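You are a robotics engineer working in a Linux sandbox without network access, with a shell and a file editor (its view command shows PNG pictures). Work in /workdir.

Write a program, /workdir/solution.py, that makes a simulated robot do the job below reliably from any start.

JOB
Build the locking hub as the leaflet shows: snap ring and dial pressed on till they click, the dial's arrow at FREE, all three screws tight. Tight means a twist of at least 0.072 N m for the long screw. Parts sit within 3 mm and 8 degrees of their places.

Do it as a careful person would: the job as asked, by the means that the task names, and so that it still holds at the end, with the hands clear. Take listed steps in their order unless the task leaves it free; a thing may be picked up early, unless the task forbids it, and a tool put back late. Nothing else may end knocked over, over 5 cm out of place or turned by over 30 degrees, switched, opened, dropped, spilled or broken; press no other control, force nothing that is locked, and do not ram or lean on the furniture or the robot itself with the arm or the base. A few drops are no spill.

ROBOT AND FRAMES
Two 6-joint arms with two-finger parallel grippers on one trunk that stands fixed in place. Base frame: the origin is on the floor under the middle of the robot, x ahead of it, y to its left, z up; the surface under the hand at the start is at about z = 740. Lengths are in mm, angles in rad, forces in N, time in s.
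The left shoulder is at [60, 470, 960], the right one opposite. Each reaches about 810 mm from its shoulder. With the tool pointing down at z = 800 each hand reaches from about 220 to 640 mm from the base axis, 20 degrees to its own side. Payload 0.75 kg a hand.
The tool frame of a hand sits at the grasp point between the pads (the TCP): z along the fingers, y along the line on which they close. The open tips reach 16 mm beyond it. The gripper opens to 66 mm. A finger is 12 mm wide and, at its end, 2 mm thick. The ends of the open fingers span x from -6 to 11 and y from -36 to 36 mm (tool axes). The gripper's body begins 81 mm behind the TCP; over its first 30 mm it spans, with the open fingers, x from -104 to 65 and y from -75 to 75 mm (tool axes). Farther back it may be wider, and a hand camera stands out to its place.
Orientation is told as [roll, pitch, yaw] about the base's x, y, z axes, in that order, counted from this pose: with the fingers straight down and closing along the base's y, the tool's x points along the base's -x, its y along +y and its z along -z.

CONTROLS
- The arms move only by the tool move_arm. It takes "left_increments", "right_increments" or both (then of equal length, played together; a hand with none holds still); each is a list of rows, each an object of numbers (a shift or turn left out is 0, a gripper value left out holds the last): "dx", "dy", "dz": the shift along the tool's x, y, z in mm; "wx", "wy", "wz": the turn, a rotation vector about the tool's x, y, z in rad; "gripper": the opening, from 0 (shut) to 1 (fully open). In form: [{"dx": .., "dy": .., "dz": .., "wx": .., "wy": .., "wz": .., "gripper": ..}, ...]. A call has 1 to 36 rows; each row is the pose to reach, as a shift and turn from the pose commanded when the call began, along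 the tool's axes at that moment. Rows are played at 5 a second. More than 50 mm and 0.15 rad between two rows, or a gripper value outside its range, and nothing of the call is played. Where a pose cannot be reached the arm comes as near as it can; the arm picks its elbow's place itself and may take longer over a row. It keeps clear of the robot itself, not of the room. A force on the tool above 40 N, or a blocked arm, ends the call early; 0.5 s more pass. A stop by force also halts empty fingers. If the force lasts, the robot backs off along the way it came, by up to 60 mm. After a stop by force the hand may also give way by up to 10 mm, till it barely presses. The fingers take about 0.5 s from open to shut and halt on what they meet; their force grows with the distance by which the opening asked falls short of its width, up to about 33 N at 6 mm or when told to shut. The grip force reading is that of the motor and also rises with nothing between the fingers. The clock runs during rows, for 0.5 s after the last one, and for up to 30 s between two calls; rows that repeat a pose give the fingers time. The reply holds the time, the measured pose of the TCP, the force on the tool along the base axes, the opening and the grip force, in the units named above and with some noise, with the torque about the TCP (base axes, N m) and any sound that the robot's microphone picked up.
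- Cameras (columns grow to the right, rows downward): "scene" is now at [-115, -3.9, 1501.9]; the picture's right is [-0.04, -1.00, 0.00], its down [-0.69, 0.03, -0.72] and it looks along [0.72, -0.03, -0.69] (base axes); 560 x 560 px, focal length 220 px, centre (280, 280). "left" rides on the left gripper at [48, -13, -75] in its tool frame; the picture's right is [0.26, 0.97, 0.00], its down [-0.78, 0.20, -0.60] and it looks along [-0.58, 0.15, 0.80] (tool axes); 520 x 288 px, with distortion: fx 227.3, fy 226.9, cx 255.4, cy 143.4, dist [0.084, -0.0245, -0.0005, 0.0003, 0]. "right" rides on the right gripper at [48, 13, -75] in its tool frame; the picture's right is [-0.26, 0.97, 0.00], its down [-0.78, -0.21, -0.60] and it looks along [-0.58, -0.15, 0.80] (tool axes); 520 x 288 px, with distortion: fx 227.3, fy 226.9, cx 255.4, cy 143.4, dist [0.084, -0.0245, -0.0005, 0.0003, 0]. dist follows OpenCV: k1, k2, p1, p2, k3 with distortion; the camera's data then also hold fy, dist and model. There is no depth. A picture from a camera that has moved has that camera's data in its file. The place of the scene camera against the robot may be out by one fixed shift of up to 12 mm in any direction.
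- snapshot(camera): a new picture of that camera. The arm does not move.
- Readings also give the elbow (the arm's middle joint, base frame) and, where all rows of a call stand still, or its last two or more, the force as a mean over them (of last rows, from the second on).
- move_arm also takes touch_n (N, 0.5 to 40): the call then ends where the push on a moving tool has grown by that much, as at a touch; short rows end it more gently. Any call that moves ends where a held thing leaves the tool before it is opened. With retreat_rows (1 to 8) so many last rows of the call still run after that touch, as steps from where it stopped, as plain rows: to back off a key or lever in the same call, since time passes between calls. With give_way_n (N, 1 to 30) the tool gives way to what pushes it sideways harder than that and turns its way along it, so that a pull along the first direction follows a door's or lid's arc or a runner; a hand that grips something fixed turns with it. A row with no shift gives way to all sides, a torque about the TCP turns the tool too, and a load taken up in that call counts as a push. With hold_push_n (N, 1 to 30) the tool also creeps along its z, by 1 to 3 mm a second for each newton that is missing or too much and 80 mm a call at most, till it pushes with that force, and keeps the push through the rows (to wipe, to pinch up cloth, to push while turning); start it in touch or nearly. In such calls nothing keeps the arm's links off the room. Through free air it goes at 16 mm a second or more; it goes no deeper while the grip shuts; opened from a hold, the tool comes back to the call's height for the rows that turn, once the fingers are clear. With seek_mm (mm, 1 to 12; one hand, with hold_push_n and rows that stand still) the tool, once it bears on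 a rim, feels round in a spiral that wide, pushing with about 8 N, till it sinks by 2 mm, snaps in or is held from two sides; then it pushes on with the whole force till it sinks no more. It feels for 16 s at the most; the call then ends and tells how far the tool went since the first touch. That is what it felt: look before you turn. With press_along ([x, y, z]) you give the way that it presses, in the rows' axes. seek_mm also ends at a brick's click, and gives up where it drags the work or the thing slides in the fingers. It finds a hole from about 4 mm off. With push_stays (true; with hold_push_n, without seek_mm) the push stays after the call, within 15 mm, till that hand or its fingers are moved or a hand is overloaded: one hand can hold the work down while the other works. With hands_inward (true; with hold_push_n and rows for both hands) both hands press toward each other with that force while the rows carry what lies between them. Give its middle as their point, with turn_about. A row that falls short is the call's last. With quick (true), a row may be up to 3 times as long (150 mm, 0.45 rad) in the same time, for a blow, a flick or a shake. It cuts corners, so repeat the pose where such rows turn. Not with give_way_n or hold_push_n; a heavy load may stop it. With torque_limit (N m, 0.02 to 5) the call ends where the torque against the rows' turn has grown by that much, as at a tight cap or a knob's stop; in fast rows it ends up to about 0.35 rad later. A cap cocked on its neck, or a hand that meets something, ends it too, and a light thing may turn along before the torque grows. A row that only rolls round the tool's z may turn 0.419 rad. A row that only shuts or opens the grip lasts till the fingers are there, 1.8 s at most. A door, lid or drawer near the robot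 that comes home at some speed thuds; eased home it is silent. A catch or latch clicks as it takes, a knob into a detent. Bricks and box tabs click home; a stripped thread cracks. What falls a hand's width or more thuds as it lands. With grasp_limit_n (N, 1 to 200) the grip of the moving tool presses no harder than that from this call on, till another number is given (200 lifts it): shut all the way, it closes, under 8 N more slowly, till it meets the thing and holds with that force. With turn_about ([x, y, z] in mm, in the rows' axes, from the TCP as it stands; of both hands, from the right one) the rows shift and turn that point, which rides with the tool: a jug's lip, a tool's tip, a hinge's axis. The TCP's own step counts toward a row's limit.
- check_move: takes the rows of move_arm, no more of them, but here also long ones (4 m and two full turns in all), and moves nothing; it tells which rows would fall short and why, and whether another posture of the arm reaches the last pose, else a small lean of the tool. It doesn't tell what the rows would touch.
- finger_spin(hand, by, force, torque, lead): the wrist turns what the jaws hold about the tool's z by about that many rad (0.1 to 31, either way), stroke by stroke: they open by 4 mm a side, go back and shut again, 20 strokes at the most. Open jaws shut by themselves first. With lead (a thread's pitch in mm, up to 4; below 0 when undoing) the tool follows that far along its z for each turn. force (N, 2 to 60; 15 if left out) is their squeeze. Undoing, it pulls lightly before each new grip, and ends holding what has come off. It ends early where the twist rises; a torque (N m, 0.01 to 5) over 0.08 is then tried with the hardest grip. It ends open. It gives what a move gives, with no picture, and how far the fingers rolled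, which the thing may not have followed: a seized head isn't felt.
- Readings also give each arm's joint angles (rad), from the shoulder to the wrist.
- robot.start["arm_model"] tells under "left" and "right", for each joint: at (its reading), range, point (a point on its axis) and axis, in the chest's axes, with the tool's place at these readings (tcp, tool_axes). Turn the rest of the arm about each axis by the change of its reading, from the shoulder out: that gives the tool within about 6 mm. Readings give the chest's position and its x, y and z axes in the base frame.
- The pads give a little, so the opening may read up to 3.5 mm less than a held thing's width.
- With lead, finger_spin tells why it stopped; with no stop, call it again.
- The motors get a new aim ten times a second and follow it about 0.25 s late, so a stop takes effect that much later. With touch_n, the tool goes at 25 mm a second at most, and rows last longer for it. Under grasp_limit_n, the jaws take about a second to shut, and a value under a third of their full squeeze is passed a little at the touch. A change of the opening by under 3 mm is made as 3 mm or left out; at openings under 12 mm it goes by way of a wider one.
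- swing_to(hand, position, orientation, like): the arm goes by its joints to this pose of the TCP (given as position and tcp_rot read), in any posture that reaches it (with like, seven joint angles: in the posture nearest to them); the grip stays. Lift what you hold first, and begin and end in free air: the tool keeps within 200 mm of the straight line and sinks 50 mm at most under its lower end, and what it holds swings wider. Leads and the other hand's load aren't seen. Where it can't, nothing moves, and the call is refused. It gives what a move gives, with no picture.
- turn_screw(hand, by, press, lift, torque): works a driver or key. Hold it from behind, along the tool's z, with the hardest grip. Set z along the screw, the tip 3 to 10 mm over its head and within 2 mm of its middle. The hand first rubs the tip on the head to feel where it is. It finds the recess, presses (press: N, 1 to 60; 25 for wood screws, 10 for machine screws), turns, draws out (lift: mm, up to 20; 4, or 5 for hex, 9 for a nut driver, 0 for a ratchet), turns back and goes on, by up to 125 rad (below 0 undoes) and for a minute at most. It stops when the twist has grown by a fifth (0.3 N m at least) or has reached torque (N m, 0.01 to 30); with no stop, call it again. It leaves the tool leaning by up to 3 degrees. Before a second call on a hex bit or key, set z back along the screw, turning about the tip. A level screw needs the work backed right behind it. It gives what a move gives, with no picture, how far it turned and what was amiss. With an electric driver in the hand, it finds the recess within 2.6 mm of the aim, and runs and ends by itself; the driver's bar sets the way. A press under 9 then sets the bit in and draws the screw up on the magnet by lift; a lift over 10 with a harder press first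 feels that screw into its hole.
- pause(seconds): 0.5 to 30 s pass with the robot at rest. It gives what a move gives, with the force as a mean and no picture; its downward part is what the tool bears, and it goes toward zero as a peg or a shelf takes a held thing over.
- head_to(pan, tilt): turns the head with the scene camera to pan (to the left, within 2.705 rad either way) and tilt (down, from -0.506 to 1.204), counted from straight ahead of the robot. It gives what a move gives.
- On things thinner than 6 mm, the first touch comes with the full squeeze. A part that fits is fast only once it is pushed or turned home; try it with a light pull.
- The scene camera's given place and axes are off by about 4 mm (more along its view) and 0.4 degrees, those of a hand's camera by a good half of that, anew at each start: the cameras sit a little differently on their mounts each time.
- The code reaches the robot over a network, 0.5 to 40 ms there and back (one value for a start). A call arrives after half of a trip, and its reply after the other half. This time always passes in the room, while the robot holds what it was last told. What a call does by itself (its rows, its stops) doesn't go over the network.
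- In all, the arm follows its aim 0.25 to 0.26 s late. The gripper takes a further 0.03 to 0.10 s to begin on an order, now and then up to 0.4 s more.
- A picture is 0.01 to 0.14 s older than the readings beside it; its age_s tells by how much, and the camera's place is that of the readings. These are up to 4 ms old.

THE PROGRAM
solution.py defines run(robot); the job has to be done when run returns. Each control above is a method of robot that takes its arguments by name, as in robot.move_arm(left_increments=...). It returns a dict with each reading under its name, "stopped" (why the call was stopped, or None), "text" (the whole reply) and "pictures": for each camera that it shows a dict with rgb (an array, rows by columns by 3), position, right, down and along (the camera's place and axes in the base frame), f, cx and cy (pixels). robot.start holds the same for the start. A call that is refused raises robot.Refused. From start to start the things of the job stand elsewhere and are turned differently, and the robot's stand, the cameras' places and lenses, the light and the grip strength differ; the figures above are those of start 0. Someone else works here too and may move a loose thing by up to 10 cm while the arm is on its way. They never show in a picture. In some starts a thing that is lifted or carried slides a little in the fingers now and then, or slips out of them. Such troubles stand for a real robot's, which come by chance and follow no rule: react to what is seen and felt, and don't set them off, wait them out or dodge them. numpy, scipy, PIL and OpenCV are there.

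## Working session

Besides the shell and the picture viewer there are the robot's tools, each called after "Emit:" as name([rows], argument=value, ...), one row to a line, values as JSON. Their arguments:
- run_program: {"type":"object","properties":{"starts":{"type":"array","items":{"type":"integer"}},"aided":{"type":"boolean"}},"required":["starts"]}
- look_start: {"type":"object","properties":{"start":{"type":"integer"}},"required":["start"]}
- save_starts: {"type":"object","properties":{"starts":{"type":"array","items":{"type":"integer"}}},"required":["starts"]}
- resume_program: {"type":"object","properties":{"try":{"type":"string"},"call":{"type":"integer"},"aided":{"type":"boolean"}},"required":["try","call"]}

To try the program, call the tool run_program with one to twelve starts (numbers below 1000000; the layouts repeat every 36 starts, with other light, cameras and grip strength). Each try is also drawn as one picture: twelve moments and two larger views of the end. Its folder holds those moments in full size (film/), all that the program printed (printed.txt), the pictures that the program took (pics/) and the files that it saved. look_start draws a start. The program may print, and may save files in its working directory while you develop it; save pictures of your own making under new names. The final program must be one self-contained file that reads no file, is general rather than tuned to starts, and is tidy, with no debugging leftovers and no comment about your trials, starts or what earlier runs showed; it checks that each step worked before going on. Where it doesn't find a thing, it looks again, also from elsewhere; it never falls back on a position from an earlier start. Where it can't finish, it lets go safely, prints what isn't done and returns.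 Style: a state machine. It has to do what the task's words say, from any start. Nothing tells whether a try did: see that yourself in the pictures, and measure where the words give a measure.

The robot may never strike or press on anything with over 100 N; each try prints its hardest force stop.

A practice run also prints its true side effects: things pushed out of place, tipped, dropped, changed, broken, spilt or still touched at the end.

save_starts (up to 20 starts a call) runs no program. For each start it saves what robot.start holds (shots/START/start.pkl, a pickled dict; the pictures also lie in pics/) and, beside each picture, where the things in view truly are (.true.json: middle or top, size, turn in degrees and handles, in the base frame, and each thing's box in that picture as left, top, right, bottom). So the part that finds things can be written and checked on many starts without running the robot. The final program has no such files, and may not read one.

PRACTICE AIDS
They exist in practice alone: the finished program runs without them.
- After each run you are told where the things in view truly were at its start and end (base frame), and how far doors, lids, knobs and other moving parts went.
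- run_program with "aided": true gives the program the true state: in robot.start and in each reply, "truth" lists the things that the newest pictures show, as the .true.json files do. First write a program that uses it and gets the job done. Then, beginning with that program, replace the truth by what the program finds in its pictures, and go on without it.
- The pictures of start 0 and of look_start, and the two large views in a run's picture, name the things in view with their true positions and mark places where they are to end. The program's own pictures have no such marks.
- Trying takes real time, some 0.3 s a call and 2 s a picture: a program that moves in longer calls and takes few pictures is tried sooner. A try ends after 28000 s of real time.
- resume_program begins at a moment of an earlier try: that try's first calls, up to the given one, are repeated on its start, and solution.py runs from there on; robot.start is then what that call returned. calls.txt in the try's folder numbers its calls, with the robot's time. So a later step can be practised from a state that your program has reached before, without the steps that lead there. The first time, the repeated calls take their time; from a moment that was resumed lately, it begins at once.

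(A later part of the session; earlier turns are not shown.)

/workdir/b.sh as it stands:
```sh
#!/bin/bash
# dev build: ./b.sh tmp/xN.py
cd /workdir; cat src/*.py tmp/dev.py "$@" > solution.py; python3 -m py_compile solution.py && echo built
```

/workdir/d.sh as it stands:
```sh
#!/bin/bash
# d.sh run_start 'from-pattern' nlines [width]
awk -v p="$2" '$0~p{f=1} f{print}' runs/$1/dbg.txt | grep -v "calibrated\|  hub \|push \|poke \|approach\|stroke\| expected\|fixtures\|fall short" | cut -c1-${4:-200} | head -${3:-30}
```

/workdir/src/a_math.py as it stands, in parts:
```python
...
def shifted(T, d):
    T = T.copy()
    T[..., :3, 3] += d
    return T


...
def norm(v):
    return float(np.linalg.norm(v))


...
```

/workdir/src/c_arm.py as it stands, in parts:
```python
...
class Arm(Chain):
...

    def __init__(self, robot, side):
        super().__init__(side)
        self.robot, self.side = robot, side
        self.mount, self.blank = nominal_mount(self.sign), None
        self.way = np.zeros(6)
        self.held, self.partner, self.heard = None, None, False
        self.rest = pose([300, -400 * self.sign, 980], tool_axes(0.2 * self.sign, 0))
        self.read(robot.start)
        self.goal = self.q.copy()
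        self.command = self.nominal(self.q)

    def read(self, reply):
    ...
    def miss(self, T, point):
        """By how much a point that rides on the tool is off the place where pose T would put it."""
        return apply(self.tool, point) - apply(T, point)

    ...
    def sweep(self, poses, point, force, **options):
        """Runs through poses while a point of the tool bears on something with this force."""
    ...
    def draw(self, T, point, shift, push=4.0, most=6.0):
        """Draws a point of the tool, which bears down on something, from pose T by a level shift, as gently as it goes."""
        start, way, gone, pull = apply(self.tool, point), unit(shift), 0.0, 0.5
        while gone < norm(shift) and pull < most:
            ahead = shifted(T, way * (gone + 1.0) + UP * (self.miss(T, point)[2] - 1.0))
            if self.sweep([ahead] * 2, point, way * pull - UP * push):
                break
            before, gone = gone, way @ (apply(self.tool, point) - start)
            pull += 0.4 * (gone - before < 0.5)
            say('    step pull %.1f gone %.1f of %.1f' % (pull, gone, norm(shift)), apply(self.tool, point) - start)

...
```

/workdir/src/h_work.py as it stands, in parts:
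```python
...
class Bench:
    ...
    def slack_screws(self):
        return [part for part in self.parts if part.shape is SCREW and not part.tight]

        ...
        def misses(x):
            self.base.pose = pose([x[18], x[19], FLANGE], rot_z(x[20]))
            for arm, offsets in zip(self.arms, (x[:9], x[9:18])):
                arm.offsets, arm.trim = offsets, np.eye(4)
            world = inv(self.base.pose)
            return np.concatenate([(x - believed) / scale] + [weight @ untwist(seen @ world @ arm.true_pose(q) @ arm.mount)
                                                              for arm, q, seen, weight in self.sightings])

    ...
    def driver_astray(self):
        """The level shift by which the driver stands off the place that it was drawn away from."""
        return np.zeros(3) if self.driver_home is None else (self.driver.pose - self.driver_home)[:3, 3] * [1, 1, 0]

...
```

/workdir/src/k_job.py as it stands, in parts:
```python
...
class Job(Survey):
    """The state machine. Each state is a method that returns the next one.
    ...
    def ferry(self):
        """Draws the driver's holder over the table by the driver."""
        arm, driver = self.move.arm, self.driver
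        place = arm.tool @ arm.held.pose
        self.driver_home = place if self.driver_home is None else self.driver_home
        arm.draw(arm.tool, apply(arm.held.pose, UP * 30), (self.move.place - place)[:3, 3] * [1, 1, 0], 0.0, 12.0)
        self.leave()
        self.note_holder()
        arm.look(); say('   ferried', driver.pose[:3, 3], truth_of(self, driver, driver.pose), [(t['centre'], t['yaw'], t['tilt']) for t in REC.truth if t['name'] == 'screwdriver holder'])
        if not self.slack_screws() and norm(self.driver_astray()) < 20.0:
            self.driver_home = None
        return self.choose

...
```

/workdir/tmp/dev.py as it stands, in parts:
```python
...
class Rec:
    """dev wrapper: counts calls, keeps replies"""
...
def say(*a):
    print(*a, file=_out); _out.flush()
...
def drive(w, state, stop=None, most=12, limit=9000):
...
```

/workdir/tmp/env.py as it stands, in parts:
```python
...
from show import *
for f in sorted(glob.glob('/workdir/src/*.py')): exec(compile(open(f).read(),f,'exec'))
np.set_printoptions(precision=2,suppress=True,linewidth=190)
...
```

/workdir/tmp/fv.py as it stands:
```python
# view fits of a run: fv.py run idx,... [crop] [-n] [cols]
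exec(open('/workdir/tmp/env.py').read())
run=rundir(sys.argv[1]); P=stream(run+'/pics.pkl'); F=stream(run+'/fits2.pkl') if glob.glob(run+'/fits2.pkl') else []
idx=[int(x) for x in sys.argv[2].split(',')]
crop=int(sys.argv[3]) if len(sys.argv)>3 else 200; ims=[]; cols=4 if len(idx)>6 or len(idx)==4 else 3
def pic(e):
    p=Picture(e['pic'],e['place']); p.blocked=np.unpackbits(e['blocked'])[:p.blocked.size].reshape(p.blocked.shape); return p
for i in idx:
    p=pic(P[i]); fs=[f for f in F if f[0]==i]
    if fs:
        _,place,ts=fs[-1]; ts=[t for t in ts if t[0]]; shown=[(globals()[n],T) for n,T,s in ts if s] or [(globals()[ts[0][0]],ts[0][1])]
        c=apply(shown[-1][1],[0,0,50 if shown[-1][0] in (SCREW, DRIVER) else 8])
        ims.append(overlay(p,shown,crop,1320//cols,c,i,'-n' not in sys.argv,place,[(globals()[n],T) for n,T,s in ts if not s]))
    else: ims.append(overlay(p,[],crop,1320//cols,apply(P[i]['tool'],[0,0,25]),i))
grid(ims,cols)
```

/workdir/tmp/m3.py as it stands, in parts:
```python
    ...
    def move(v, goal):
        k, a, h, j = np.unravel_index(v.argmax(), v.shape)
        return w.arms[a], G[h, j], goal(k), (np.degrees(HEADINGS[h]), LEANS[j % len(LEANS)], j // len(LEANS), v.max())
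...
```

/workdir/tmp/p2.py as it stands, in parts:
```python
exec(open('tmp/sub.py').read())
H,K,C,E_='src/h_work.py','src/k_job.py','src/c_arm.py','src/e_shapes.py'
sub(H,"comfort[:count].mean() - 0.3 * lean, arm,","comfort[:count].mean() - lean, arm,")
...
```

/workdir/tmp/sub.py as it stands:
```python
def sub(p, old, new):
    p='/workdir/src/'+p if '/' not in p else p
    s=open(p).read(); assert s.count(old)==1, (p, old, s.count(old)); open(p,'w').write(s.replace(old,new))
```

Emit:
run_program(starts=[92,128,72,67,23], aided=true)

```text
start 92: the program ran to its end; ended at 386 s after 302 calls; force stops 0; side effects: hub driver holder was pushed out of place; picture: runs/067_start92/film.png
truly, at the start (base frame, mm): dowel pin middle [468.0, 220.0, 753.0], turned -64.0 degrees; dowel pin middle [338.0, 339.0, 753.0], turned 52.0 degrees; bronze thrust washer middle [424.0, 371.0, 766.0], turned -85.0 degrees; drive gear middle [410.0, 145.0, 750.0], turned -168.0 degrees; return spring middle [511.0, 396.0, 765.0], turned -110.0 degrees; hub body middle [404.0, -47.0, 757.0], turned -160.0 degrees; clutch ring middle [489.0, -155.0, 747.0], turned -5.0 degrees; nylon cam middle [432.0, -274.0, 753.0], turned 114.0 degrees; hub cover middle [660.0, 82.0, 750.0], turned 142.0 degrees; snap ring middle [425.0, 301.0, 767.0], turned -85.0 degrees; long screw middle [685.0, 303.0, 784.0], turned -116.0 degrees; long screw middle [667.0, 267.0, 784.0], turned -116.0 degrees; long screw middle [649.0, 231.0, 784.0], turned -116.0 degrees; hub dial middle [511.0, 28.0, 752.0], turned -164.0 degrees; stubby screwdriver middle [696.0, -91.0, 794.0], turned -105.0 degrees; gear board middle [460.0, 364.0, 753.0], turned -85.0 degrees
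truly, at the end (base frame, mm): bronze thrust washer middle [424.0, 371.0, 766.0], turned -85.0 degrees; drive gear middle [410.0, 145.0, 750.0], turned -168.0 degrees; return spring middle [511.0, 396.0, 765.0], turned -110.0 degrees; hub body middle [404.0, -47.0, 757.0], turned -160.0 degrees; clutch ring middle [489.0, -155.0, 747.0], turned -5.0 degrees; nylon cam middle [432.0, -274.0, 753.0], turned 114.0 degrees; hub cover middle [660.0, 82.0, 750.0], turned 142.0 degrees; hub dial middle [511.0, 28.0, 752.0], turned -164.0 degrees; gear board middle [460.0, 364.0, 753.0], turned -85.0 degrees; long screw holder middle [667.0, 267.0, 766.0], turned -116.0 degrees
fitted 0 troubles 0

start 128: the program ran to its end; ended at 283 s after 207 calls; force stops 0; side effects: none; picture: runs/067_start128/film.png
truly, at the start (base frame, mm): dowel pin middle [468.0, 220.0, 753.0], turned -64.0 degrees; dowel pin middle [338.0, 339.0, 753.0], turned 52.0 degrees; bronze thrust washer middle [424.0, 371.0, 766.0], turned -85.0 degrees; drive gear middle [410.0, 145.0, 750.0], turned -168.0 degrees; return spring middle [511.0, 396.0, 765.0], turned -110.0 degrees; hub body middle [404.0, -47.0, 757.0], turned -160.0 degrees; clutch ring middle [489.0, -155.0, 747.0], turned -5.0 degrees; nylon cam middle [432.0, -274.0, 753.0], turned 114.0 degrees; hub cover middle [660.0, 82.0, 750.0], turned 142.0 degrees; snap ring middle [425.0, 301.0, 767.0], turned -85.0 degrees; long screw middle [685.0, 303.0, 784.0], turned -116.0 degrees; long screw middle [667.0, 267.0, 784.0], turned -116.0 degrees; long screw middle [649.0, 231.0, 784.0], turned -116.0 degrees; hub dial middle [511.0, 28.0, 752.0], turned -164.0 degrees; gear board middle [460.0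, 364.0, 753.0], turned -85.0 degrees; stubby screwdriver middle [696.0, -91.0, 794.0], turned -105.0 degrees
truly, at the end (base frame, mm): dowel pin middle [468.0, 220.0, 753.0], turned -64.0 degrees; bronze thrust washer middle [424.0, 371.0, 766.0], turned -85.0 degrees; drive gear middle [410.0, 145.0, 750.0], turned -168.0 degrees; return spring middle [511.0, 396.0, 765.0], turned -110.0 degrees; hub body middle [404.0, -47.0, 757.0], turned -160.0 degrees; clutch ring middle [489.0, -155.0, 747.0], turned -5.0 degrees; nylon cam middle [432.0, -274.0, 753.0], turned 114.0 degrees; hub cover middle [660.0, 82.0, 750.0], turned 142.0 degrees; snap ring middle [425.0, 301.0, 767.0], turned -85.0 degrees; long screw middle [685.0, 303.0, 784.0], turned -116.0 degrees; long screw middle [667.0, 267.0, 784.0], turned -116.0 degrees; long screw middle [649.0, 231.0, 784.0], turned -116.0 degrees; hub dial middle [511.0, 28.0, 752.0], turned -164.0 degrees; gear board middle [460.0, 364.0, 753.0], turned -85.0 degrees; long screw holder middle [667.0, 267.0, 766.0], turned -116.0 degrees
fitted 0 troubles 0

start 72: the program ran to its end; ended at 283 s after 224 calls; force stops 0; side effects: none; picture: runs/067_start72/film.png
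truly, at the start (base frame, mm): dowel pin middle [429.0, 261.0, 765.0], turned 70.0 degrees; bronze thrust washer middle [386.0, 173.0, 766.0], turned -90.0 degrees; drive gear middle [331.0, 19.0, 750.0], turned -38.0 degrees; return spring middle [363.0, 305.0, 753.0], turned -169.0 degrees; hub body middle [412.0, -253.0, 757.0], turned -100.0 degrees; clutch ring middle [359.0, -393.0, 747.0], turned 104.0 degrees; nylon cam middle [481.0, -543.0, 753.0], turned -22.0 degrees; hub cover middle [598.0, -135.0, 750.0], turned -37.0 degrees; snap ring middle [381.0, 103.0, 767.0], turned -90.0 degrees; long screw middle [627.0, 186.0, 784.0], turned -76.0 degrees; long screw middle [637.0, 147.0, 784.0], turned -76.0 degrees; long screw middle [647.0, 109.0, 784.0], turned -76.0 degrees; hub dial middle [506.0, -432.0, 752.0], turned -170.0 degrees; gear board middle [421.0, 163.0, 753.0], turned -90.0 degrees; long screw holder middle [637.0, 147.0, 766.0], turned -76.0 degrees; stubby screwdriver middle [605.0, -363.0, 794.0], turned -63.0 degrees
truly, at the end (base frame, mm): dowel pin middle [466.0, 19.0, 753.0], turned -149.0 degrees; bronze thrust washer middle [386.0, 173.0, 766.0], turned -90.0 degrees; drive gear middle [331.0, 19.0, 750.0], turned -38.0 degrees; return spring middle [363.0, 305.0, 753.0], turned -169.0 degrees; hub body middle [412.0, -253.0, 757.0], turned -100.0 degrees; clutch ring middle [359.0, -393.0, 747.0], turned 104.0 degrees; nylon cam middle [481.0, -543.0, 753.0], turned -22.0 degrees; hub cover middle [598.0, -135.0, 750.0], turned -37.0 degrees; snap ring middle [381.0, 103.0, 767.0], turned -90.0 degrees; long screw middle [637.0, 147.0, 784.0], turned -76.0 degrees; long screw middle [647.0, 109.0, 784.0], turned -76.0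 degrees; hub dial middle [506.0, -432.0, 752.0], turned -170.0 degrees; gear board middle [421.0, 163.0, 753.0], turned -90.0 degrees; screwdriver holder middle [609.0, -337.0, 760.0], turned -56.0 degrees
fitted 0 troubles 0

start 67: the program ran to its end; ended at 255 s after 205 calls; force stops 0; side effects: none; picture: runs/067_start67/film.png
truly, at the start (base frame, mm): dowel pin middle [485.0, 240.0, 753.0], turned -60.0 degrees; dowel pin middle [477.0, 167.0, 753.0], turned 79.0 degrees; bronze thrust washer middle [415.0, 372.0, 766.0], turned -100.0 degrees; drive gear middle [433.0, 63.0, 750.0], turned -79.0 degrees; return spring middle [652.0, 116.0, 753.0], turned -65.0 degrees; hub body middle [392.0, -48.0, 757.0], turned 159.0 degrees; clutch ring middle [421.0, -183.0, 747.0], turned 136.0 degrees; nylon cam middle [538.0, -92.0, 753.0], turned -66.0 degrees; hub cover middle [657.0, -130.0, 750.0], turned 64.0 degrees; snap ring middle [398.0, 304.0, 767.0], turned -100.0 degrees; long screw middle [626.0, 368.0, 784.0], turned -111.0 degrees; long screw middle [611.0, 330.0, 784.0], turned -111.0 degrees; long screw middle [597.0, 293.0, 784.0], turned -111.0 degrees; hub dial middle [536.0, -221.0, 752.0], turned -139.0 degrees; gear board middle [448.0, 356.0, 753.0], turned -100.0 degrees; long screw holder middle [611.0, 331.0, 766.0], turned -111.0 degrees
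truly, at the end (base frame, mm): dowel pin middle [485.0, 240.0, 753.0], turned -60.0 degrees; dowel pin middle [477.0, 167.0, 753.0], turned 79.0 degrees; bronze thrust washer middle [415.0, 372.0, 766.0], turned -100.0 degrees; drive gear middle [433.0, 63.0, 750.0], turned -79.0 degrees; return spring middle [652.0, 116.0, 753.0], turned -65.0 degrees; hub body middle [392.0, -48.0, 757.0], turned 159.0 degrees; clutch ring middle [421.0, -183.0, 747.0], turned 136.0 degrees; nylon cam middle [538.0, -92.0, 753.0], turned -66.0 degrees; hub cover middle [657.0, -130.0, 750.0], turned 64.0 degrees; snap ring middle [398.0, 304.0, 767.0], turned -100.0 degrees; long screw middle [626.0, 368.0, 784.0], turned -111.0 degrees; long screw middle [611.0, 330.0, 784.0], turned -111.0 degrees; long screw middle [597.0, 293.0, 784.0], turned -111.0 degrees; hub dial middle [536.0, -221.0, 752.0], turned -139.0 degrees; gear board middle [448.0, 356.0, 753.0], turned -100.0 degrees; long screw holder middle [611.0, 331.0, 766.0], turned -111.0 degrees
fitted 0 troubles 0

start 23: the program ran to its end; ended at 376 s after 309 calls; force stops 0; side effects: none; picture: runs/067_start23/film.png
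truly, at the start (base frame, mm): dowel pin middle [450.0, 161.0, 753.0], turned 159.0 degrees; bronze thrust washer middle [403.0, 310.0, 766.0], turned -89.0 degrees; drive gear middle [666.0, 244.0, 750.0], turned 157.0 degrees; return spring middle [368.0, 95.0, 753.0], turned -167.0 degrees; hub body middle [619.0, 30.0, 757.0], turned 24.0 degrees; clutch ring middle [388.0, -310.0, 747.0], turned -89.0 degrees; nylon cam middle [689.0, -212.0, 753.0], turned 14.0 degrees; hub cover middle [377.0, -38.0, 750.0], turned 9.0 degrees; snap ring middle [399.0, 240.0, 767.0], turned -89.0 degrees; long screw middle [566.0, 354.0, 784.0], turned -83.0 degrees; long screw middle [571.0, 315.0, 784.0], turned -83.0 degrees; long screw middle [576.0, 275.0, 784.0], turned -83.0 degrees; hub dial middle [473.0, -158.0, 752.0], turned 124.0 degrees; gear board middle [438.0, 301.0, 753.0], turned -89.0 degrees; long screw holder middle [571.0, 315.0, 766.0], turned -83.0 degrees; stubby screwdriver middle [666.0, -88.0, 794.0], turned -74.0 degrees
truly, at the end (base frame, mm): dowel pin middle [450.0, 161.0, 753.0], turned 159.0 degrees; dowel pin middle [299.0, 281.0, 753.0], turned 58.0 degrees; bronze thrust washer middle [403.0, 310.0, 766.0], turned -89.0 degrees; drive gear middle [666.0, 244.0, 750.0], turned 157.0 degrees; return spring middle [368.0, 95.0, 753.0], turned -167.0 degrees; hub body middle [619.0, 30.0, 757.0], turned 24.0 degrees; clutch ring middle [388.0, -310.0, 747.0], turned -89.0 degrees; nylon cam middle [689.0, -212.0, 753.0], turned 14.0 degrees; hub cover middle [367.0, -15.0, 750.0], turned -91.0 degrees; snap ring middle [399.0, 240.0, 767.0], turned -89.0 degrees; hub dial middle [473.0, -158.0, 752.0], turned 124.0 degrees; gear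 board middle [438.0, 301.0, 753.0], turned -89.0 degrees; long screw holder middle [571.0, 315.0, 766.0], turned -83.0 degrees
fitted 0 troubles 0
```

```bash
cd /workdir; for s in 92 128 72 67; do echo "## $s"; ./d.sh 067_start$s '== c0' 400 170 | grep -v "hand pics\|END t\|first pic\|second pic" | awk '/step pull/{n++; if(n%5==1)print; last=$0; next} {if(last){print last; last=""; n=0}; print}' | head -60; done; for s in 23; do echo "## $s"; grep "ROUND\|miss (\|cling\|TROUBLE\|rocked\|width\|dropped\|after\|CRASH" runs/067_start$s/dbg.txt | cut -c1-130 | tr '\n' '|' | sed 's/|ROUND/\nROUND/g; s/  */ /g'; echo; done
```

```text
## 92
== c0 call 171 t 212 real 404
STUDY driver pic 53 score 0.66 change -13 cross 164 cost 0.31
PLAN stubby screwdriver right worth 3.68 at [699. -89. 746.] tilt 0.02 lean 0.90 heading 24 turn 0 [601.91  -4.06] False  t 222
  miss [-0.02  0.89  0.97]
  width 33.8 force 33.1
    step pull 0.5 gone 0.7 of 128.8 [ 0.05  1.04 -0.16]
    step pull 2.5 gone 1.0 of 128.8 [-0.21  1.34 -0.07]
    step pull 4.5 gone 1.3 of 128.8 [-0.09  1.78 -0.05]
    step pull 6.5 gone 1.4 of 128.8 [-0.41  1.68 -0.16]
    step pull 8.1 gone 2.9 of 128.8 [-0.96  3.26  0.24]
    step pull 8.5 gone 49.6 of 128.8 [-32.65  37.94   1.18]
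    step pull 8.5 gone 135.0 of 128.8 [-96.52  94.66   1.63]
   ferried [601.84   6.38 745.93] TRUE 609 3 z745..844 yaw 2 tilt 81 []
STUDY driver pic 57 score 0.54 change 24 cross 97 cost 0.21
PLAN stubby screwdriver left worth 5.52 at [602.   6. 746.] tilt 0.02 lean 0.75 heading -63 turn 0 None False  t 288
  miss [-0.16 -0.48 -1.93]
  width 34.4 force 32.8
  odds [(10, np.float64(1.03)), (11, np.float64(1.01)), (12, np.float64(1.03))] pivot 0.05
   stowed TRUE 609 1 z745..843 yaw 13 tilt 84
PLAN stubby screwdriver right worth 2.38 at [610.  -1. 745.] tilt 0.07 lean 0.90 heading 37 turn 0 [689.99 -89.87] False  t 332
  miss [-0.81  0.09 -1.55]
  width 31.8 force 32.7
    step pull 0.9 gone 0.1 of 122.3 [ 0.2   0.08 -0.01]
    step pull 2.9 gone 0.3 of 122.3 [ 0.69  0.21 -0.05]
    step pull 4.9 gone 0.1 of 122.3 [0.77 0.45 0.06]
    step pull 6.5 gone 7.2 of 122.3 [ 5.65 -4.7   0.07]
    step pull 6.9 gone 153.6 of 122.3 [  96.06 -119.93   13.  ]
    step pull 6.9 gone 153.6 of 122.3 [  96.06 -119.93   13.  ]
   ferried [ 710.35 -116.35  745.34] TRUE 712 -112 z744..844 yaw 7 tilt 82 []
HOME [[  0.26  -0.97  -0.   697.99]
 [  0.97   0.26   0.02 -89.87]
 [ -0.02  -0.     1.   745.6 ]
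 [  0.     0.     0.     1.  ]]
## 128
== c0 call 173 t 214 real 404
STUDY driver pic 53 score 0.49 change -35 cross 140 cost 0.31
PLAN stubby screwdriver right worth 3.71 at [698. -90. 747.] tilt 0.00 lean 1.00 heading 20 turn 0 [601.41  -4.64] False  t 224
TROUBLE Trouble the two views of the stubby screwdriver do not agree in close_in setbacks 0 t 240
STUDY driver pic 56 score 0.50 change 39 cross 89 cost 0.31
PLAN stubby screwdriver right worth 3.72 at [701. -91. 746.] tilt 0.04 lean 1.10 heading 19 turn 0 [624.11 -24.25] False  t 255
TROUBLE Trouble the two views of the stubby screwdriver do not agree in close_in setbacks 0 t 270
HOME None
## 72
== c0 call 174 t 223 real 419
PLAN stubby screwdriver right worth 2.50 at [ 605. -360.  746.] tilt 0.01 lean 0.30 heading -18 turn 0 [ 635.4  -272.08] False  t 223
  miss [-0.05 -0.6  -0.09]
  width 35.7 force 32.6
    step pull 0.9 gone -0.0 of 97.5 [ 0.03 -0.03  0.09]
    step pull 2.1 gone 1.2 of 97.5 [-0.32  1.37  1.6 ]
    step pull 2.9 gone 3.4 of 97.5 [0.78 3.36 4.67]
    step pull 3.7 gone 12.6 of 97.5 [ 4.   11.92 12.82]
    step pull 3.7 gone 70.7 of 97.5 [13.84 69.91 46.6 ]
    step pull 3.7 gone 117.5 of 97.5 [ 25.92 115.16  67.83]
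   ferried [ 632.85 -248.7   746.13] TRUE 699 -257 z734..779 yaw 207 tilt 22 [([609.0, -337.0, 760.0], -56.0, 0)]
PLAN stubby screwdriver right worth 2.50 at [ 633. -249.  746.] tilt 0.01 lean 0.40 heading -18 turn 0 [ 597.4  -360.08] False  t 268
TROUBLE Trouble the stubby screwdriver is not where it was in close_in setbacks 0 t 270
HOME [[   0.75   -0.66   -0.01  605.4 ]
 [   0.66    0.75    0.   -360.08]
 [   0.01   -0.01    1.    746.13]
 [   0.      0.      0.      1.  ]]
## 67
== c0 call 170 t 213 real 395
TROUBLE Trouble no hand can take the stubby screwdriver in plan setbacks 0 t 213
PLAN stubby screwdriver right worth 2.50 at [ 670. -253.  743.] tilt 0.01 lean 0.50 heading -3 turn 0 [ 670.31 -245.38] False  t 220
  miss [ 0.32 -0.04  0.12]
  width 30.9 force 30.0
    step pull 0.9 gone 0.2 of 8.1 [ 0.6  -0.01  0.31]
    step pull 2.9 gone 0.6 of 8.1 [0.95 0.3  1.53]
    step pull 3.3 gone 11.3 of 8.1 [ 4.52 10.38 16.79]
    step pull 3.3 gone 11.3 of 8.1 [ 4.52 10.38 16.79]
   ferried [ 672.89 -242.75  743.42] TRUE 669 -246 z745..844 yaw -37 tilt 84 [([669.0, -242.0, 760.0], -110.0, 0)]
HOME None
## 23
ROUND 0 16| miss (0, 0, -16.0) [ 0.09 1.47 -4.28]| width 41.2 force 28.2| rocked [ 0.42 -2.29 2.46] [ 5.9 -8.3 -4.1]| cling pic 57 score 0.14 rise 25.0 [ -2.47 2.01 -0.55 -13.17 0.87 -1.65]| after TRUE 363 -14 z740..760 yaw 0 tilt 0 [366.41 -12.51]
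ROUND 1 16| miss (0, 0, -16.0) [-1.1 0.97 -4.02]| width 40.5 force 28.0| rocked [ 1.04 -2.92 4.19] [ 6.4 -8.4 -2.7]| cling pic 63 score 0.40 rise 27.8 [ 5.71 -1.65 -8.26 -4.19 -9.26 1.88]| after TRUE 362 -15 z740..760 yaw 0 tilt 0 [364.81 -13.16]
ROUND 2 16| miss (0, 0, -16.0) [-1.18 0.94 -3.96]| width 40.5 force 28.5| cling pic 69 score 0.25 rise 23.5 [-6.79 2.98 -2.49 11.54 3.01 3.59]| after TRUE 361 -11 z740..760 yaw -1 tilt 0 [363.69 -9.04]
ROUND 3 16| miss (0, 0, -16.0) [-0.64 0.85 -4. ]| width 40.5 force 28.0| cling pic 75 score 0.29 rise 25.5 [ 3.04 -5.83 -4.36 -2.09 -10.54 3.25]| after TRUE 367 -15 z740..760 yaw -1 tilt 0 [368.61 -12.17]|
```

```bash
cd /workdir; export OMP_NUM_THREADS=1 OPENBLAS_NUM_THREADS=1; ./d.sh 067_start128 '== c0' 30 170 | grep "pic"; ./d.sh 067_start92 '== c0' 300 170 | grep "first pic\|second pic"; grep -h -A1 "PLAN stubby" runs/06[145]_start*/dbg.txt | grep -c first; grep -c "two views of the stubby" runs/06[145]_start*/dbg.txt | grep -v ":0"; python3 tmp/fv.py 067_start128 54,55,57,58 200
```

```text
STUDY driver pic 53 score 0.49 change -35 cross 140 cost 0.31
  first pic 54 score 0.45 [ 0.2 -2.6 -1.1 -2.1  1.3  0.1] TRUE 696 -91 z745..843 yaw -15 tilt 84
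  second pic 55 score [0.48 0.34] [-0.2 -0.2 -0.2 -0.3  0.3  0.1] [700.66 -91.53 745.79]
STUDY driver pic 56 score 0.50 change 39 cross 89 cost 0.31
  first pic 57 score 0.77 [ 2.4 -0.3 -1.9  1.  -2.1 -0.3] TRUE 696 -91 z745..843 yaw -15 tilt 84
  second pic 58 score [0.27 0.68] [ 2.5  5.3  3.1  1.9 -0.4  0.4] [695.8  -86.3  747.07]
  first pic 54 score 0.73 [-0.2 -2.9 -2.   0.4  0.8  1.5] TRUE 696 -91 z745..843 yaw -15 tilt 84
  second pic 55 score [0.6  0.49] [-1.2  3.7  1.6  0.1  0.9  0.1] [698.34 -90.61 745.62]
  first pic 58 score 0.73 [-5.2 -8.  -3.   0.3  2.9 -0.1] TRUE 609 3 z745..844 yaw 2 tilt 81
  second pic 59 score [0.75 0.71] [-0.9  0.6  0.6 -0.2  1.2  0. ] [609.92   1.27 743.67]
  first pic 63 score 0.75 [ 3.4 -2.8 -0.8  0.7 -4.4  0. ] TRUE 609 1 z745..843 yaw 13 tilt 84
  second pic 64 score [0.65 0.58] [ 0.7  0.6  1.2 -1.2  0.2  0.4] [611.36   3.71 745.57]
65
runs/064_start29/dbg.txt:1
runs/065_start56/dbg.txt:1
```

View /workdir/tmp/v.png

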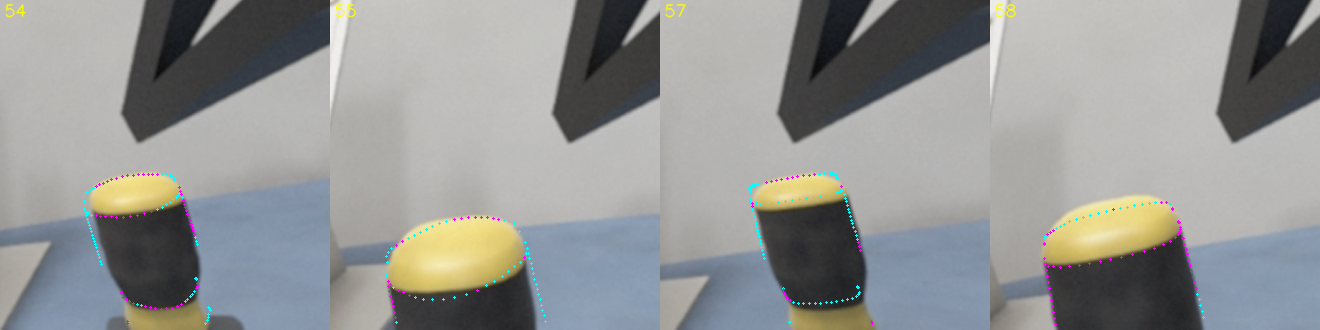

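```bash
cd /workdir; export OMP_NUM_THREADS=1 OPENBLAS_NUM_THREADS=1; python3 - <<'E'
import re,glob,numpy as np
st=[]
for f in glob.glob('runs/06[1345]_start*/dbg.txt'):
    last=0
    for l in open(f):
        m=re.match(r'\s+step pull (\S+) gone (\S+)',l)
        if m: st.append(float(m[2])-last); last=float(m[2])
        else: last=0
st=np.array(st); print(len(st),np.percentile(st,[50,90,99,100]),(st>6).sum())
exec(open('tmp/sub.py').read())
sub('c_arm.py','''        """Draws a point of the tool, which bears down on something, from pose T by a level shift, as gently as it goes."""
''','''        """Draws a point of the tool from pose T by a level shift, as gently as it goes; with a push it follows what it bears on."""
''')
sub('c_arm.py','UP * (self.miss(T, point)[2] - 1.0))\n            if self.sweep([ahead]','UP * (self.miss(T, point)[2] * bool(push) - 1.0))\n            if self.sweep([ahead]')
sub('c_arm.py','pull += 0.4 * (gone - before < 0.5)\n','pull = max(pull + 0.4 * (gone - before < 0.5) - 0.12 * max(gone - before - 6.0, 0), 0.5)\n')
sub('k_job.py','norm(self.driver_astray()) < 20.0','norm(self.driver_astray()) < 28.0')
E
grep -n "say(\|note(\|note_pose(\|mark_point(\|m0\|self.found\|part.score\|left = \|turns = yaw_of(self.driver_arc\|REC\|_time\|DEG\|\.index" src/*.py | grep -v "^\S*\s*say(.*)$\|^\S*\s*note(fit)$" | cut -c1-170
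```

```text
443 [ 0.7   6.28 15.58 20.6 ] 47
src/e_shapes.py:140:        left = SWING_STEP * np.arange(len(places), 0, -1)[:, None] - idle
src/h_work.py:224:        left = misses(least_squares(misses, start, x_scale=scale, loss="soft_l1", f_scale=2.0, max_nfev=12).x)
src/h_work.py:354:        bench, turn = copy(self), self.parts.index(part)
src/i_survey.py:203:        self.found = board, holder, leaflet
src/i_survey.py:290:            if part.pose is not None: say(' expected', part.name, '%.2f' % score); part.score = score
src/i_survey.py:312:            part.score = best_of(found)[0]; say(' sought', part.name, '%.2f' % part.score, len(part.leads), None if part.pose is None else (np.round(p
src/k_job.py:34:        mark_point(self, 'c%d%s' % (len(self.fitted), 't' * (3 - len(self.slack_screws()))))
src/k_job.py:214:        mark_point(self, 'c0')
src/k_job.py:306:        note_pose(first, part.shape, found)
src/k_job.py:369:        if not bearing: say('  miss', arm.miss(T, PINCH))
src/k_job.py:420:        mark_point(self, 'h%d' % len(self.fitted))
src/k_job.py:429:        mark_point(self, 'i%d' % len(self.fitted))
src/k_job.py:486:        mark_point(self, 'n%d' % len(self.fitted))
src/k_job.py:588:            m0 = arm.miss(level[0], head)
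src/k_job.py:598:        arm.look(); say('   ', truth_of(self, screw, screw.pose))
src/k_job.py:599:        mark_point(self, 'r%d' % self.parts.index(screw))
src/k_job.py:623:            note_pose(picture, DRIVER, found)
src/k_job.py:631:            note_pose(picture, SCREW, part.pose)
src/k_job.py:647:        arm.look(); say('   ferried', driver.pose[:3, 3], truth_of(self, driver, driver.pose), [(t['centre'], t['yaw'], t['tilt']) for t in REC.truth if 
src/k_job.py:665:        turns = yaw_of(self.driver_arc(arm, screw))
src/k_job.py:666:        mark_point(self, 'd%d_%d' % (self.parts.index(screw), screw.tries))
src/k_job.py:675:        self.in_hand(arm, [arm.look()]); say('   tight', screw.tight, truth_of(self, screw, screw.pose))
src/k_job.py:713:                arm.look(); say('   stowed', truth_of(self, self.driver, self.driver.pose))
```

```bash
cd /workdir; export OMP_NUM_THREADS=1 OPENBLAS_NUM_THREADS=1; cat > strip.py <<'E'
import glob,re,ast,builtins
s=''.join(open(f).read() for f in sorted(glob.glob('/workdir/src/*.py')))
out=[]
for l in s.split('\n'):
    t=l.strip()
    if re.match(r'(say|note|note_pose|mark_point)\(',t) or re.match(r'(arm\.look\(\); say|if not bearing: say|if part\.pose is not None: say|part\.score = |self\.found = |m0 = |turns = yaw_of\(self\.driver_arc)',t): continue
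    l=re.sub(r'; say\(.*$','',l).replace('left = misses(least_squares','misses(least_squares')
    out.append(l)
s='\n'.join(out)
open('/workdir/final.py','w').write(s)
tree=ast.parse(s)
G={n.id for st in tree.body if isinstance(st,ast.Assign) for n in ast.walk(st) if isinstance(n,ast.Name) and isinstance(n.ctx,ast.Store)}|{st.name for st in tree.body if isinstance(st,(ast.FunctionDef,ast.ClassDef))}
G|={(a.asname or a.name) for st in tree.body if isinstance(st,(ast.Import,ast.ImportFrom)) for a in st.names}
loads={n.id for n in ast.walk(tree) if isinstance(n,ast.Name) and isinstance(n.ctx,ast.Load)}
print('unused globals',sorted(G-loads-{'run'}))
funcs=[st for st in tree.body if isinstance(st,ast.FunctionDef)]+[f for c in tree.body if isinstance(c,ast.ClassDef) for f in c.body if isinstance(f,ast.FunctionDef)]
for f in funcs:
    st={n.id for n in ast.walk(f) if isinstance(n,ast.Name) and isinstance(n.ctx,ast.Store)}
    args={n.arg for n in ast.walk(f) if isinstance(n,ast.arg)}|{n.name for n in ast.walk(f) if isinstance(n,(ast.FunctionDef,ast.ExceptHandler))}
    ld={n.id for n in ast.walk(f) if isinstance(n,ast.Name) and isinstance(n.ctx,ast.Load)}
    un=ld-st-args-G-set(dir(builtins)); dead=(st|args)-ld-{'_','self',f.name}
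    if un or dead: print(f.name,'undefined',un,'unused',dead)
A={n.attr for n in ast.walk(tree) if isinstance(n,ast.Attribute) and isinstance(n.ctx,ast.Load)}
print('unused attrs',sorted(({n.attr for n in ast.walk(tree) if isinstance(n,ast.Attribute) and isinstance(n.ctx,ast.Store)}|{f.name for c in tree.body if isinstance(c,ast.ClassDef) for f in c.body if isinstance(f,ast.FunctionDef)})-A-{'__init__'}))
print(len(out),'lines; longest',max(map(len,out)),sum(len(l)>130 for l in out))
E
python3 strip.py; sed -n 1,40p final.py; cat > tmp/x35.py <<'E'

def run(robot):
    w = Job(Rec(robot)); n = int(os.getcwd().split('start')[-1].split('/')[0]) % 36
    drive(w, w.prepare, lambda w, s: s == w.choose, 3)
    w.begun = True
    for s in w.parts[10:13]: s.cross = 0.0
    if n != 20:
        for s in w.parts[10:13]: s.tight = True
        w.driver_home = shifted(w.driver.pose, {0: [30, 80, 0], 29: [60, -50, 0]}[n])
        real = w.driver.pose
    def step():
        w.part, w.setbacks = w.driver, 0
        for k in range(6):
            before = w.driver_rest
            if w.slack_screws() and w.driver.cross is None: drive(w, w.study, lambda w, s: s == w.choose, 3)
            drive(w, w.plan, lambda w, s: s in (w.choose, w.tighten), 3)
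            if w.move.arm and w.move.arm.held: drive(w, w.stow, lambda w, s: s == w.choose, 3)
            if w.driver_rest is not before: break
    step()
    if n == 20: step()
    else: w.driver_home = real
    for s in w.parts[10:13]: s.tight = True
    for k in range(2):
        if w.driver_home is not None: step()
    say('HOME', w.driver_home)
    return drive(w, w.finish)
E
./b.sh tmp/x35.py
```

```text
unused globals []
ferry undefined set() unused {'driver'}
unused attrs ['rays']
2761 lines; longest 139 8
from copy import copy
from itertools import product

import cv2
import numpy as np
from scipy import ndimage
from scipy.optimize import least_squares
from scipy.spatial.distance import cdist
from scipy.spatial.transform import Rotation

UP = np.array([0.0, 0.0, 1.0])
TABLE = 740.0


# ---------------------------------------------------------------- geometry

def rot_x(a):
    c, s = np.cos(a), np.sin(a)
    return np.array([[1.0, 0, 0], [0, c, -s], [0, s, c]])


def rot_y(a):
    c, s = np.cos(a), np.sin(a)
    return np.array([[c, 0, s], [0, 1.0, 0], [-s, 0, c]])


def rot_z(a):
    c, s = np.cos(a), np.sin(a)
    return np.array([[c, -s, 0], [s, c, 0], [0, 0, 1.0]])


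def rot_exp(w):
    return cv2.Rodrigues(np.asarray(w, float))[0]


def rot_log(R):
    return Rotation.from_matrix(R).as_rotvec()


def pose(p=(0, 0, 0), R=None):
built
```

Emit:
run_program(starts=[92,128,164,72], aided=true)

```text
start 92: the program ran to its end; ended at 426 s after 349 calls; force stops 0; side effects: hub driver holder was pushed out of place; picture: runs/068_start92/film.png
truly, at the start (base frame, mm): dowel pin middle [468.0, 220.0, 753.0], turned -64.0 degrees; dowel pin middle [338.0, 339.0, 753.0], turned 52.0 degrees; bronze thrust washer middle [424.0, 371.0, 766.0], turned -85.0 degrees; drive gear middle [410.0, 145.0, 750.0], turned -168.0 degrees; return spring middle [511.0, 396.0, 765.0], turned -110.0 degrees; hub body middle [404.0, -47.0, 757.0], turned -160.0 degrees; clutch ring middle [489.0, -155.0, 747.0], turned -5.0 degrees; nylon cam middle [432.0, -274.0, 753.0], turned 114.0 degrees; hub cover middle [660.0, 82.0, 750.0], turned 142.0 degrees; snap ring middle [425.0, 301.0, 767.0], turned -85.0 degrees; long screw middle [685.0, 303.0, 784.0], turned -116.0 degrees; long screw middle [667.0, 267.0, 784.0], turned -116.0 degrees; long screw middle [649.0, 231.0, 784.0], turned -116.0 degrees; hub dial middle [511.0, 28.0, 752.0], turned -164.0 degrees; stubby screwdriver middle [696.0, -91.0, 794.0], turned -105.0 degrees; gear board middle [460.0, 364.0, 753.0], turned -85.0 degrees
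truly, at the end (base frame, mm): bronze thrust washer middle [424.0, 371.0, 766.0], turned -85.0 degrees; drive gear middle [410.0, 145.0, 750.0], turned -168.0 degrees; return spring middle [511.0, 396.0, 765.0], turned -110.0 degrees; hub body middle [404.0, -47.0, 757.0], turned -160.0 degrees; clutch ring middle [489.0, -155.0, 747.0], turned -5.0 degrees; nylon cam middle [432.0, -274.0, 753.0], turned 114.0 degrees; hub cover middle [660.0, 82.0, 750.0], turned 142.0 degrees; hub dial middle [511.0, 28.0, 752.0], turned -164.0 degrees; gear board middle [460.0, 364.0, 753.0], turned -85.0 degrees; long screw holder middle [667.0, 267.0, 766.0], turned -116.0 degrees
fitted 0 troubles 0

start 128: the program ran to its end; ended at 425 s after 348 calls; force stops 0; side effects: none; picture: runs/068_start128/film.png
truly, at the start (base frame, mm): dowel pin middle [468.0, 220.0, 753.0], turned -64.0 degrees; dowel pin middle [338.0, 339.0, 753.0], turned 52.0 degrees; bronze thrust washer middle [424.0, 371.0, 766.0], turned -85.0 degrees; drive gear middle [410.0, 145.0, 750.0], turned -168.0 degrees; return spring middle [511.0, 396.0, 765.0], turned -110.0 degrees; hub body middle [404.0, -47.0, 757.0], turned -160.0 degrees; clutch ring middle [489.0, -155.0, 747.0], turned -5.0 degrees; nylon cam middle [432.0, -274.0, 753.0], turned 114.0 degrees; hub cover middle [660.0, 82.0, 750.0], turned 142.0 degrees; snap ring middle [425.0, 301.0, 767.0], turned -85.0 degrees; long screw middle [685.0, 303.0, 784.0], turned -116.0 degrees; long screw middle [667.0, 267.0, 784.0], turned -116.0 degrees; long screw middle [649.0, 231.0, 784.0], turned -116.0 degrees; hub dial middle [511.0, 28.0, 752.0], turned -164.0 degrees; gear board middle [460.0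, 364.0, 753.0], turned -85.0 degrees; stubby screwdriver middle [696.0, -91.0, 794.0], turned -105.0 degrees
truly, at the end (base frame, mm): bronze thrust washer middle [424.0, 371.0, 766.0], turned -85.0 degrees; drive gear middle [410.0, 145.0, 750.0], turned -168.0 degrees; return spring middle [511.0, 396.0, 765.0], turned -110.0 degrees; hub body middle [404.0, -47.0, 757.0], turned -160.0 degrees; clutch ring middle [489.0, -155.0, 747.0], turned -5.0 degrees; nylon cam middle [432.0, -274.0, 753.0], turned 114.0 degrees; hub cover middle [660.0, 82.0, 750.0], turned 142.0 degrees; snap ring middle [425.0, 301.0, 767.0], turned -85.0 degrees; hub dial middle [511.0, 28.0, 752.0], turned -164.0 degrees; gear board middle [460.0, 364.0, 753.0], turned -85.0 degrees; long screw holder middle [667.0, 267.0, 766.0], turned -116.0 degrees
fitted 0 troubles 0

start 164: the program ran to its end; ended at 429 s after 357 calls; force stops 0; side effects: hub driver holder was pushed out of place; picture: runs/068_start164/film.png
truly, at the start (base frame, mm): dowel pin middle [468.0, 220.0, 753.0], turned -64.0 degrees; dowel pin middle [338.0, 339.0, 753.0], turned 52.0 degrees; bronze thrust washer middle [424.0, 371.0, 766.0], turned -85.0 degrees; drive gear middle [410.0, 145.0, 750.0], turned -168.0 degrees; return spring middle [511.0, 396.0, 765.0], turned -110.0 degrees; hub body middle [404.0, -47.0, 757.0], turned -160.0 degrees; clutch ring middle [489.0, -155.0, 747.0], turned -5.0 degrees; nylon cam middle [432.0, -274.0, 753.0], turned 114.0 degrees; hub cover middle [660.0, 82.0, 750.0], turned 142.0 degrees; snap ring middle [425.0, 301.0, 767.0], turned -85.0 degrees; long screw middle [685.0, 303.0, 784.0], turned -116.0 degrees; long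 screw middle [667.0, 267.0, 784.0], turned -116.0 degrees; long screw middle [649.0, 231.0, 784.0], turned -116.0 degrees; hub dial middle [511.0, 28.0, 752.0], turned -164.0 degrees; gear board middle [460.0, 364.0, 753.0], turned -85.0 degrees; long screw holder middle [667.0, 267.0, 766.0], turned -116.0 degrees
truly, at the end (base frame, mm): bronze thrust washer middle [424.0, 371.0, 766.0], turned -85.0 degrees; drive gear middle [410.0, 145.0, 750.0], turned -168.0 degrees; return spring middle [511.0, 396.0, 765.0], turned -110.0 degrees; hub body middle [404.0, -47.0, 757.0], turned -160.0 degrees; clutch ring middle [489.0, -155.0, 747.0], turned -5.0 degrees; nylon cam middle [432.0, -274.0, 753.0], turned 114.0 degrees; hub cover middle [660.0, 82.0, 750.0], turned 142.0 degrees; snap ring middle [425.0, 301.0, 767.0], turned -85.0 degrees; hub dial middle [511.0, 28.0, 752.0], turned -164.0 degrees; gear board middle [460.0, 364.0, 753.0], turned -85.0 degrees; long screw holder middle [667.0, 267.0, 766.0], turned -116.0 degrees
fitted 0 troubles 0

start 72: the program ran to its end; ended at 357 s after 307 calls; force stops 0; side effects: hub driver holder was pushed out of place; picture: runs/068_start72/film.png
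truly, at the start (base frame, mm): dowel pin middle [429.0, 261.0, 765.0], turned 70.0 degrees; bronze thrust washer middle [386.0, 173.0, 766.0], turned -90.0 degrees; drive gear middle [331.0, 19.0, 750.0], turned -38.0 degrees; return spring middle [363.0, 305.0, 753.0], turned -169.0 degrees; hub body middle [412.0, -253.0, 757.0], turned -100.0 degrees; clutch ring middle [359.0, -393.0, 747.0], turned 104.0 degrees; nylon cam middle [481.0, -543.0, 753.0], turned -22.0 degrees; hub cover middle [598.0, -135.0, 750.0], turned -37.0 degrees; snap ring middle [381.0, 103.0, 767.0], turned -90.0 degrees; long screw middle [627.0, 186.0, 784.0], turned -76.0 degrees; long screw middle [637.0, 147.0, 784.0], turned -76.0 degrees; long screw middle [647.0, 109.0, 784.0], turned -76.0 degrees; hub dial middle [506.0, -432.0, 752.0], turned -170.0 degrees; gear board middle [421.0, 163.0, 753.0], turned -90.0 degrees; long screw holder middle [637.0, 147.0, 766.0], turned -76.0 degrees; stubby screwdriver middle [605.0, -363.0, 794.0], turned -63.0 degrees
truly, at the end (base frame, mm): dowel pin middle [466.0, 19.0, 753.0], turned -149.0 degrees; bronze thrust washer middle [386.0, 173.0, 766.0], turned -90.0 degrees; drive gear middle [331.0, 19.0, 750.0], turned -38.0 degrees; return spring middle [363.0, 305.0, 753.0], turned -169.0 degrees; hub body middle [412.0, -253.0, 757.0], turned -100.0 degrees; clutch ring middle [359.0, -393.0, 747.0], turned 104.0 degrees; nylon cam middle [481.0, -543.0, 753.0], turned -22.0 degrees; hub cover middle [598.0, -135.0, 750.0], turned -37.0 degrees; snap ring middle [381.0, 103.0, 767.0], turned -90.0 degrees; long screw middle [637.0, 147.0, 784.0], turned -76.0 degrees; long screw middle [647.0, 109.0, 784.0], turned -76.0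 degrees; hub dial middle [506.0, -432.0, 752.0], turned -170.0 degrees; stubby screwdriver middle [598.0, -370.0, 794.0], turned -58.0 degrees; gear board middle [421.0, 163.0, 753.0], turned -90.0 degrees; screwdriver holder middle [597.0, -368.0, 760.0], turned 53.0 degrees
fitted 0 troubles 0
```

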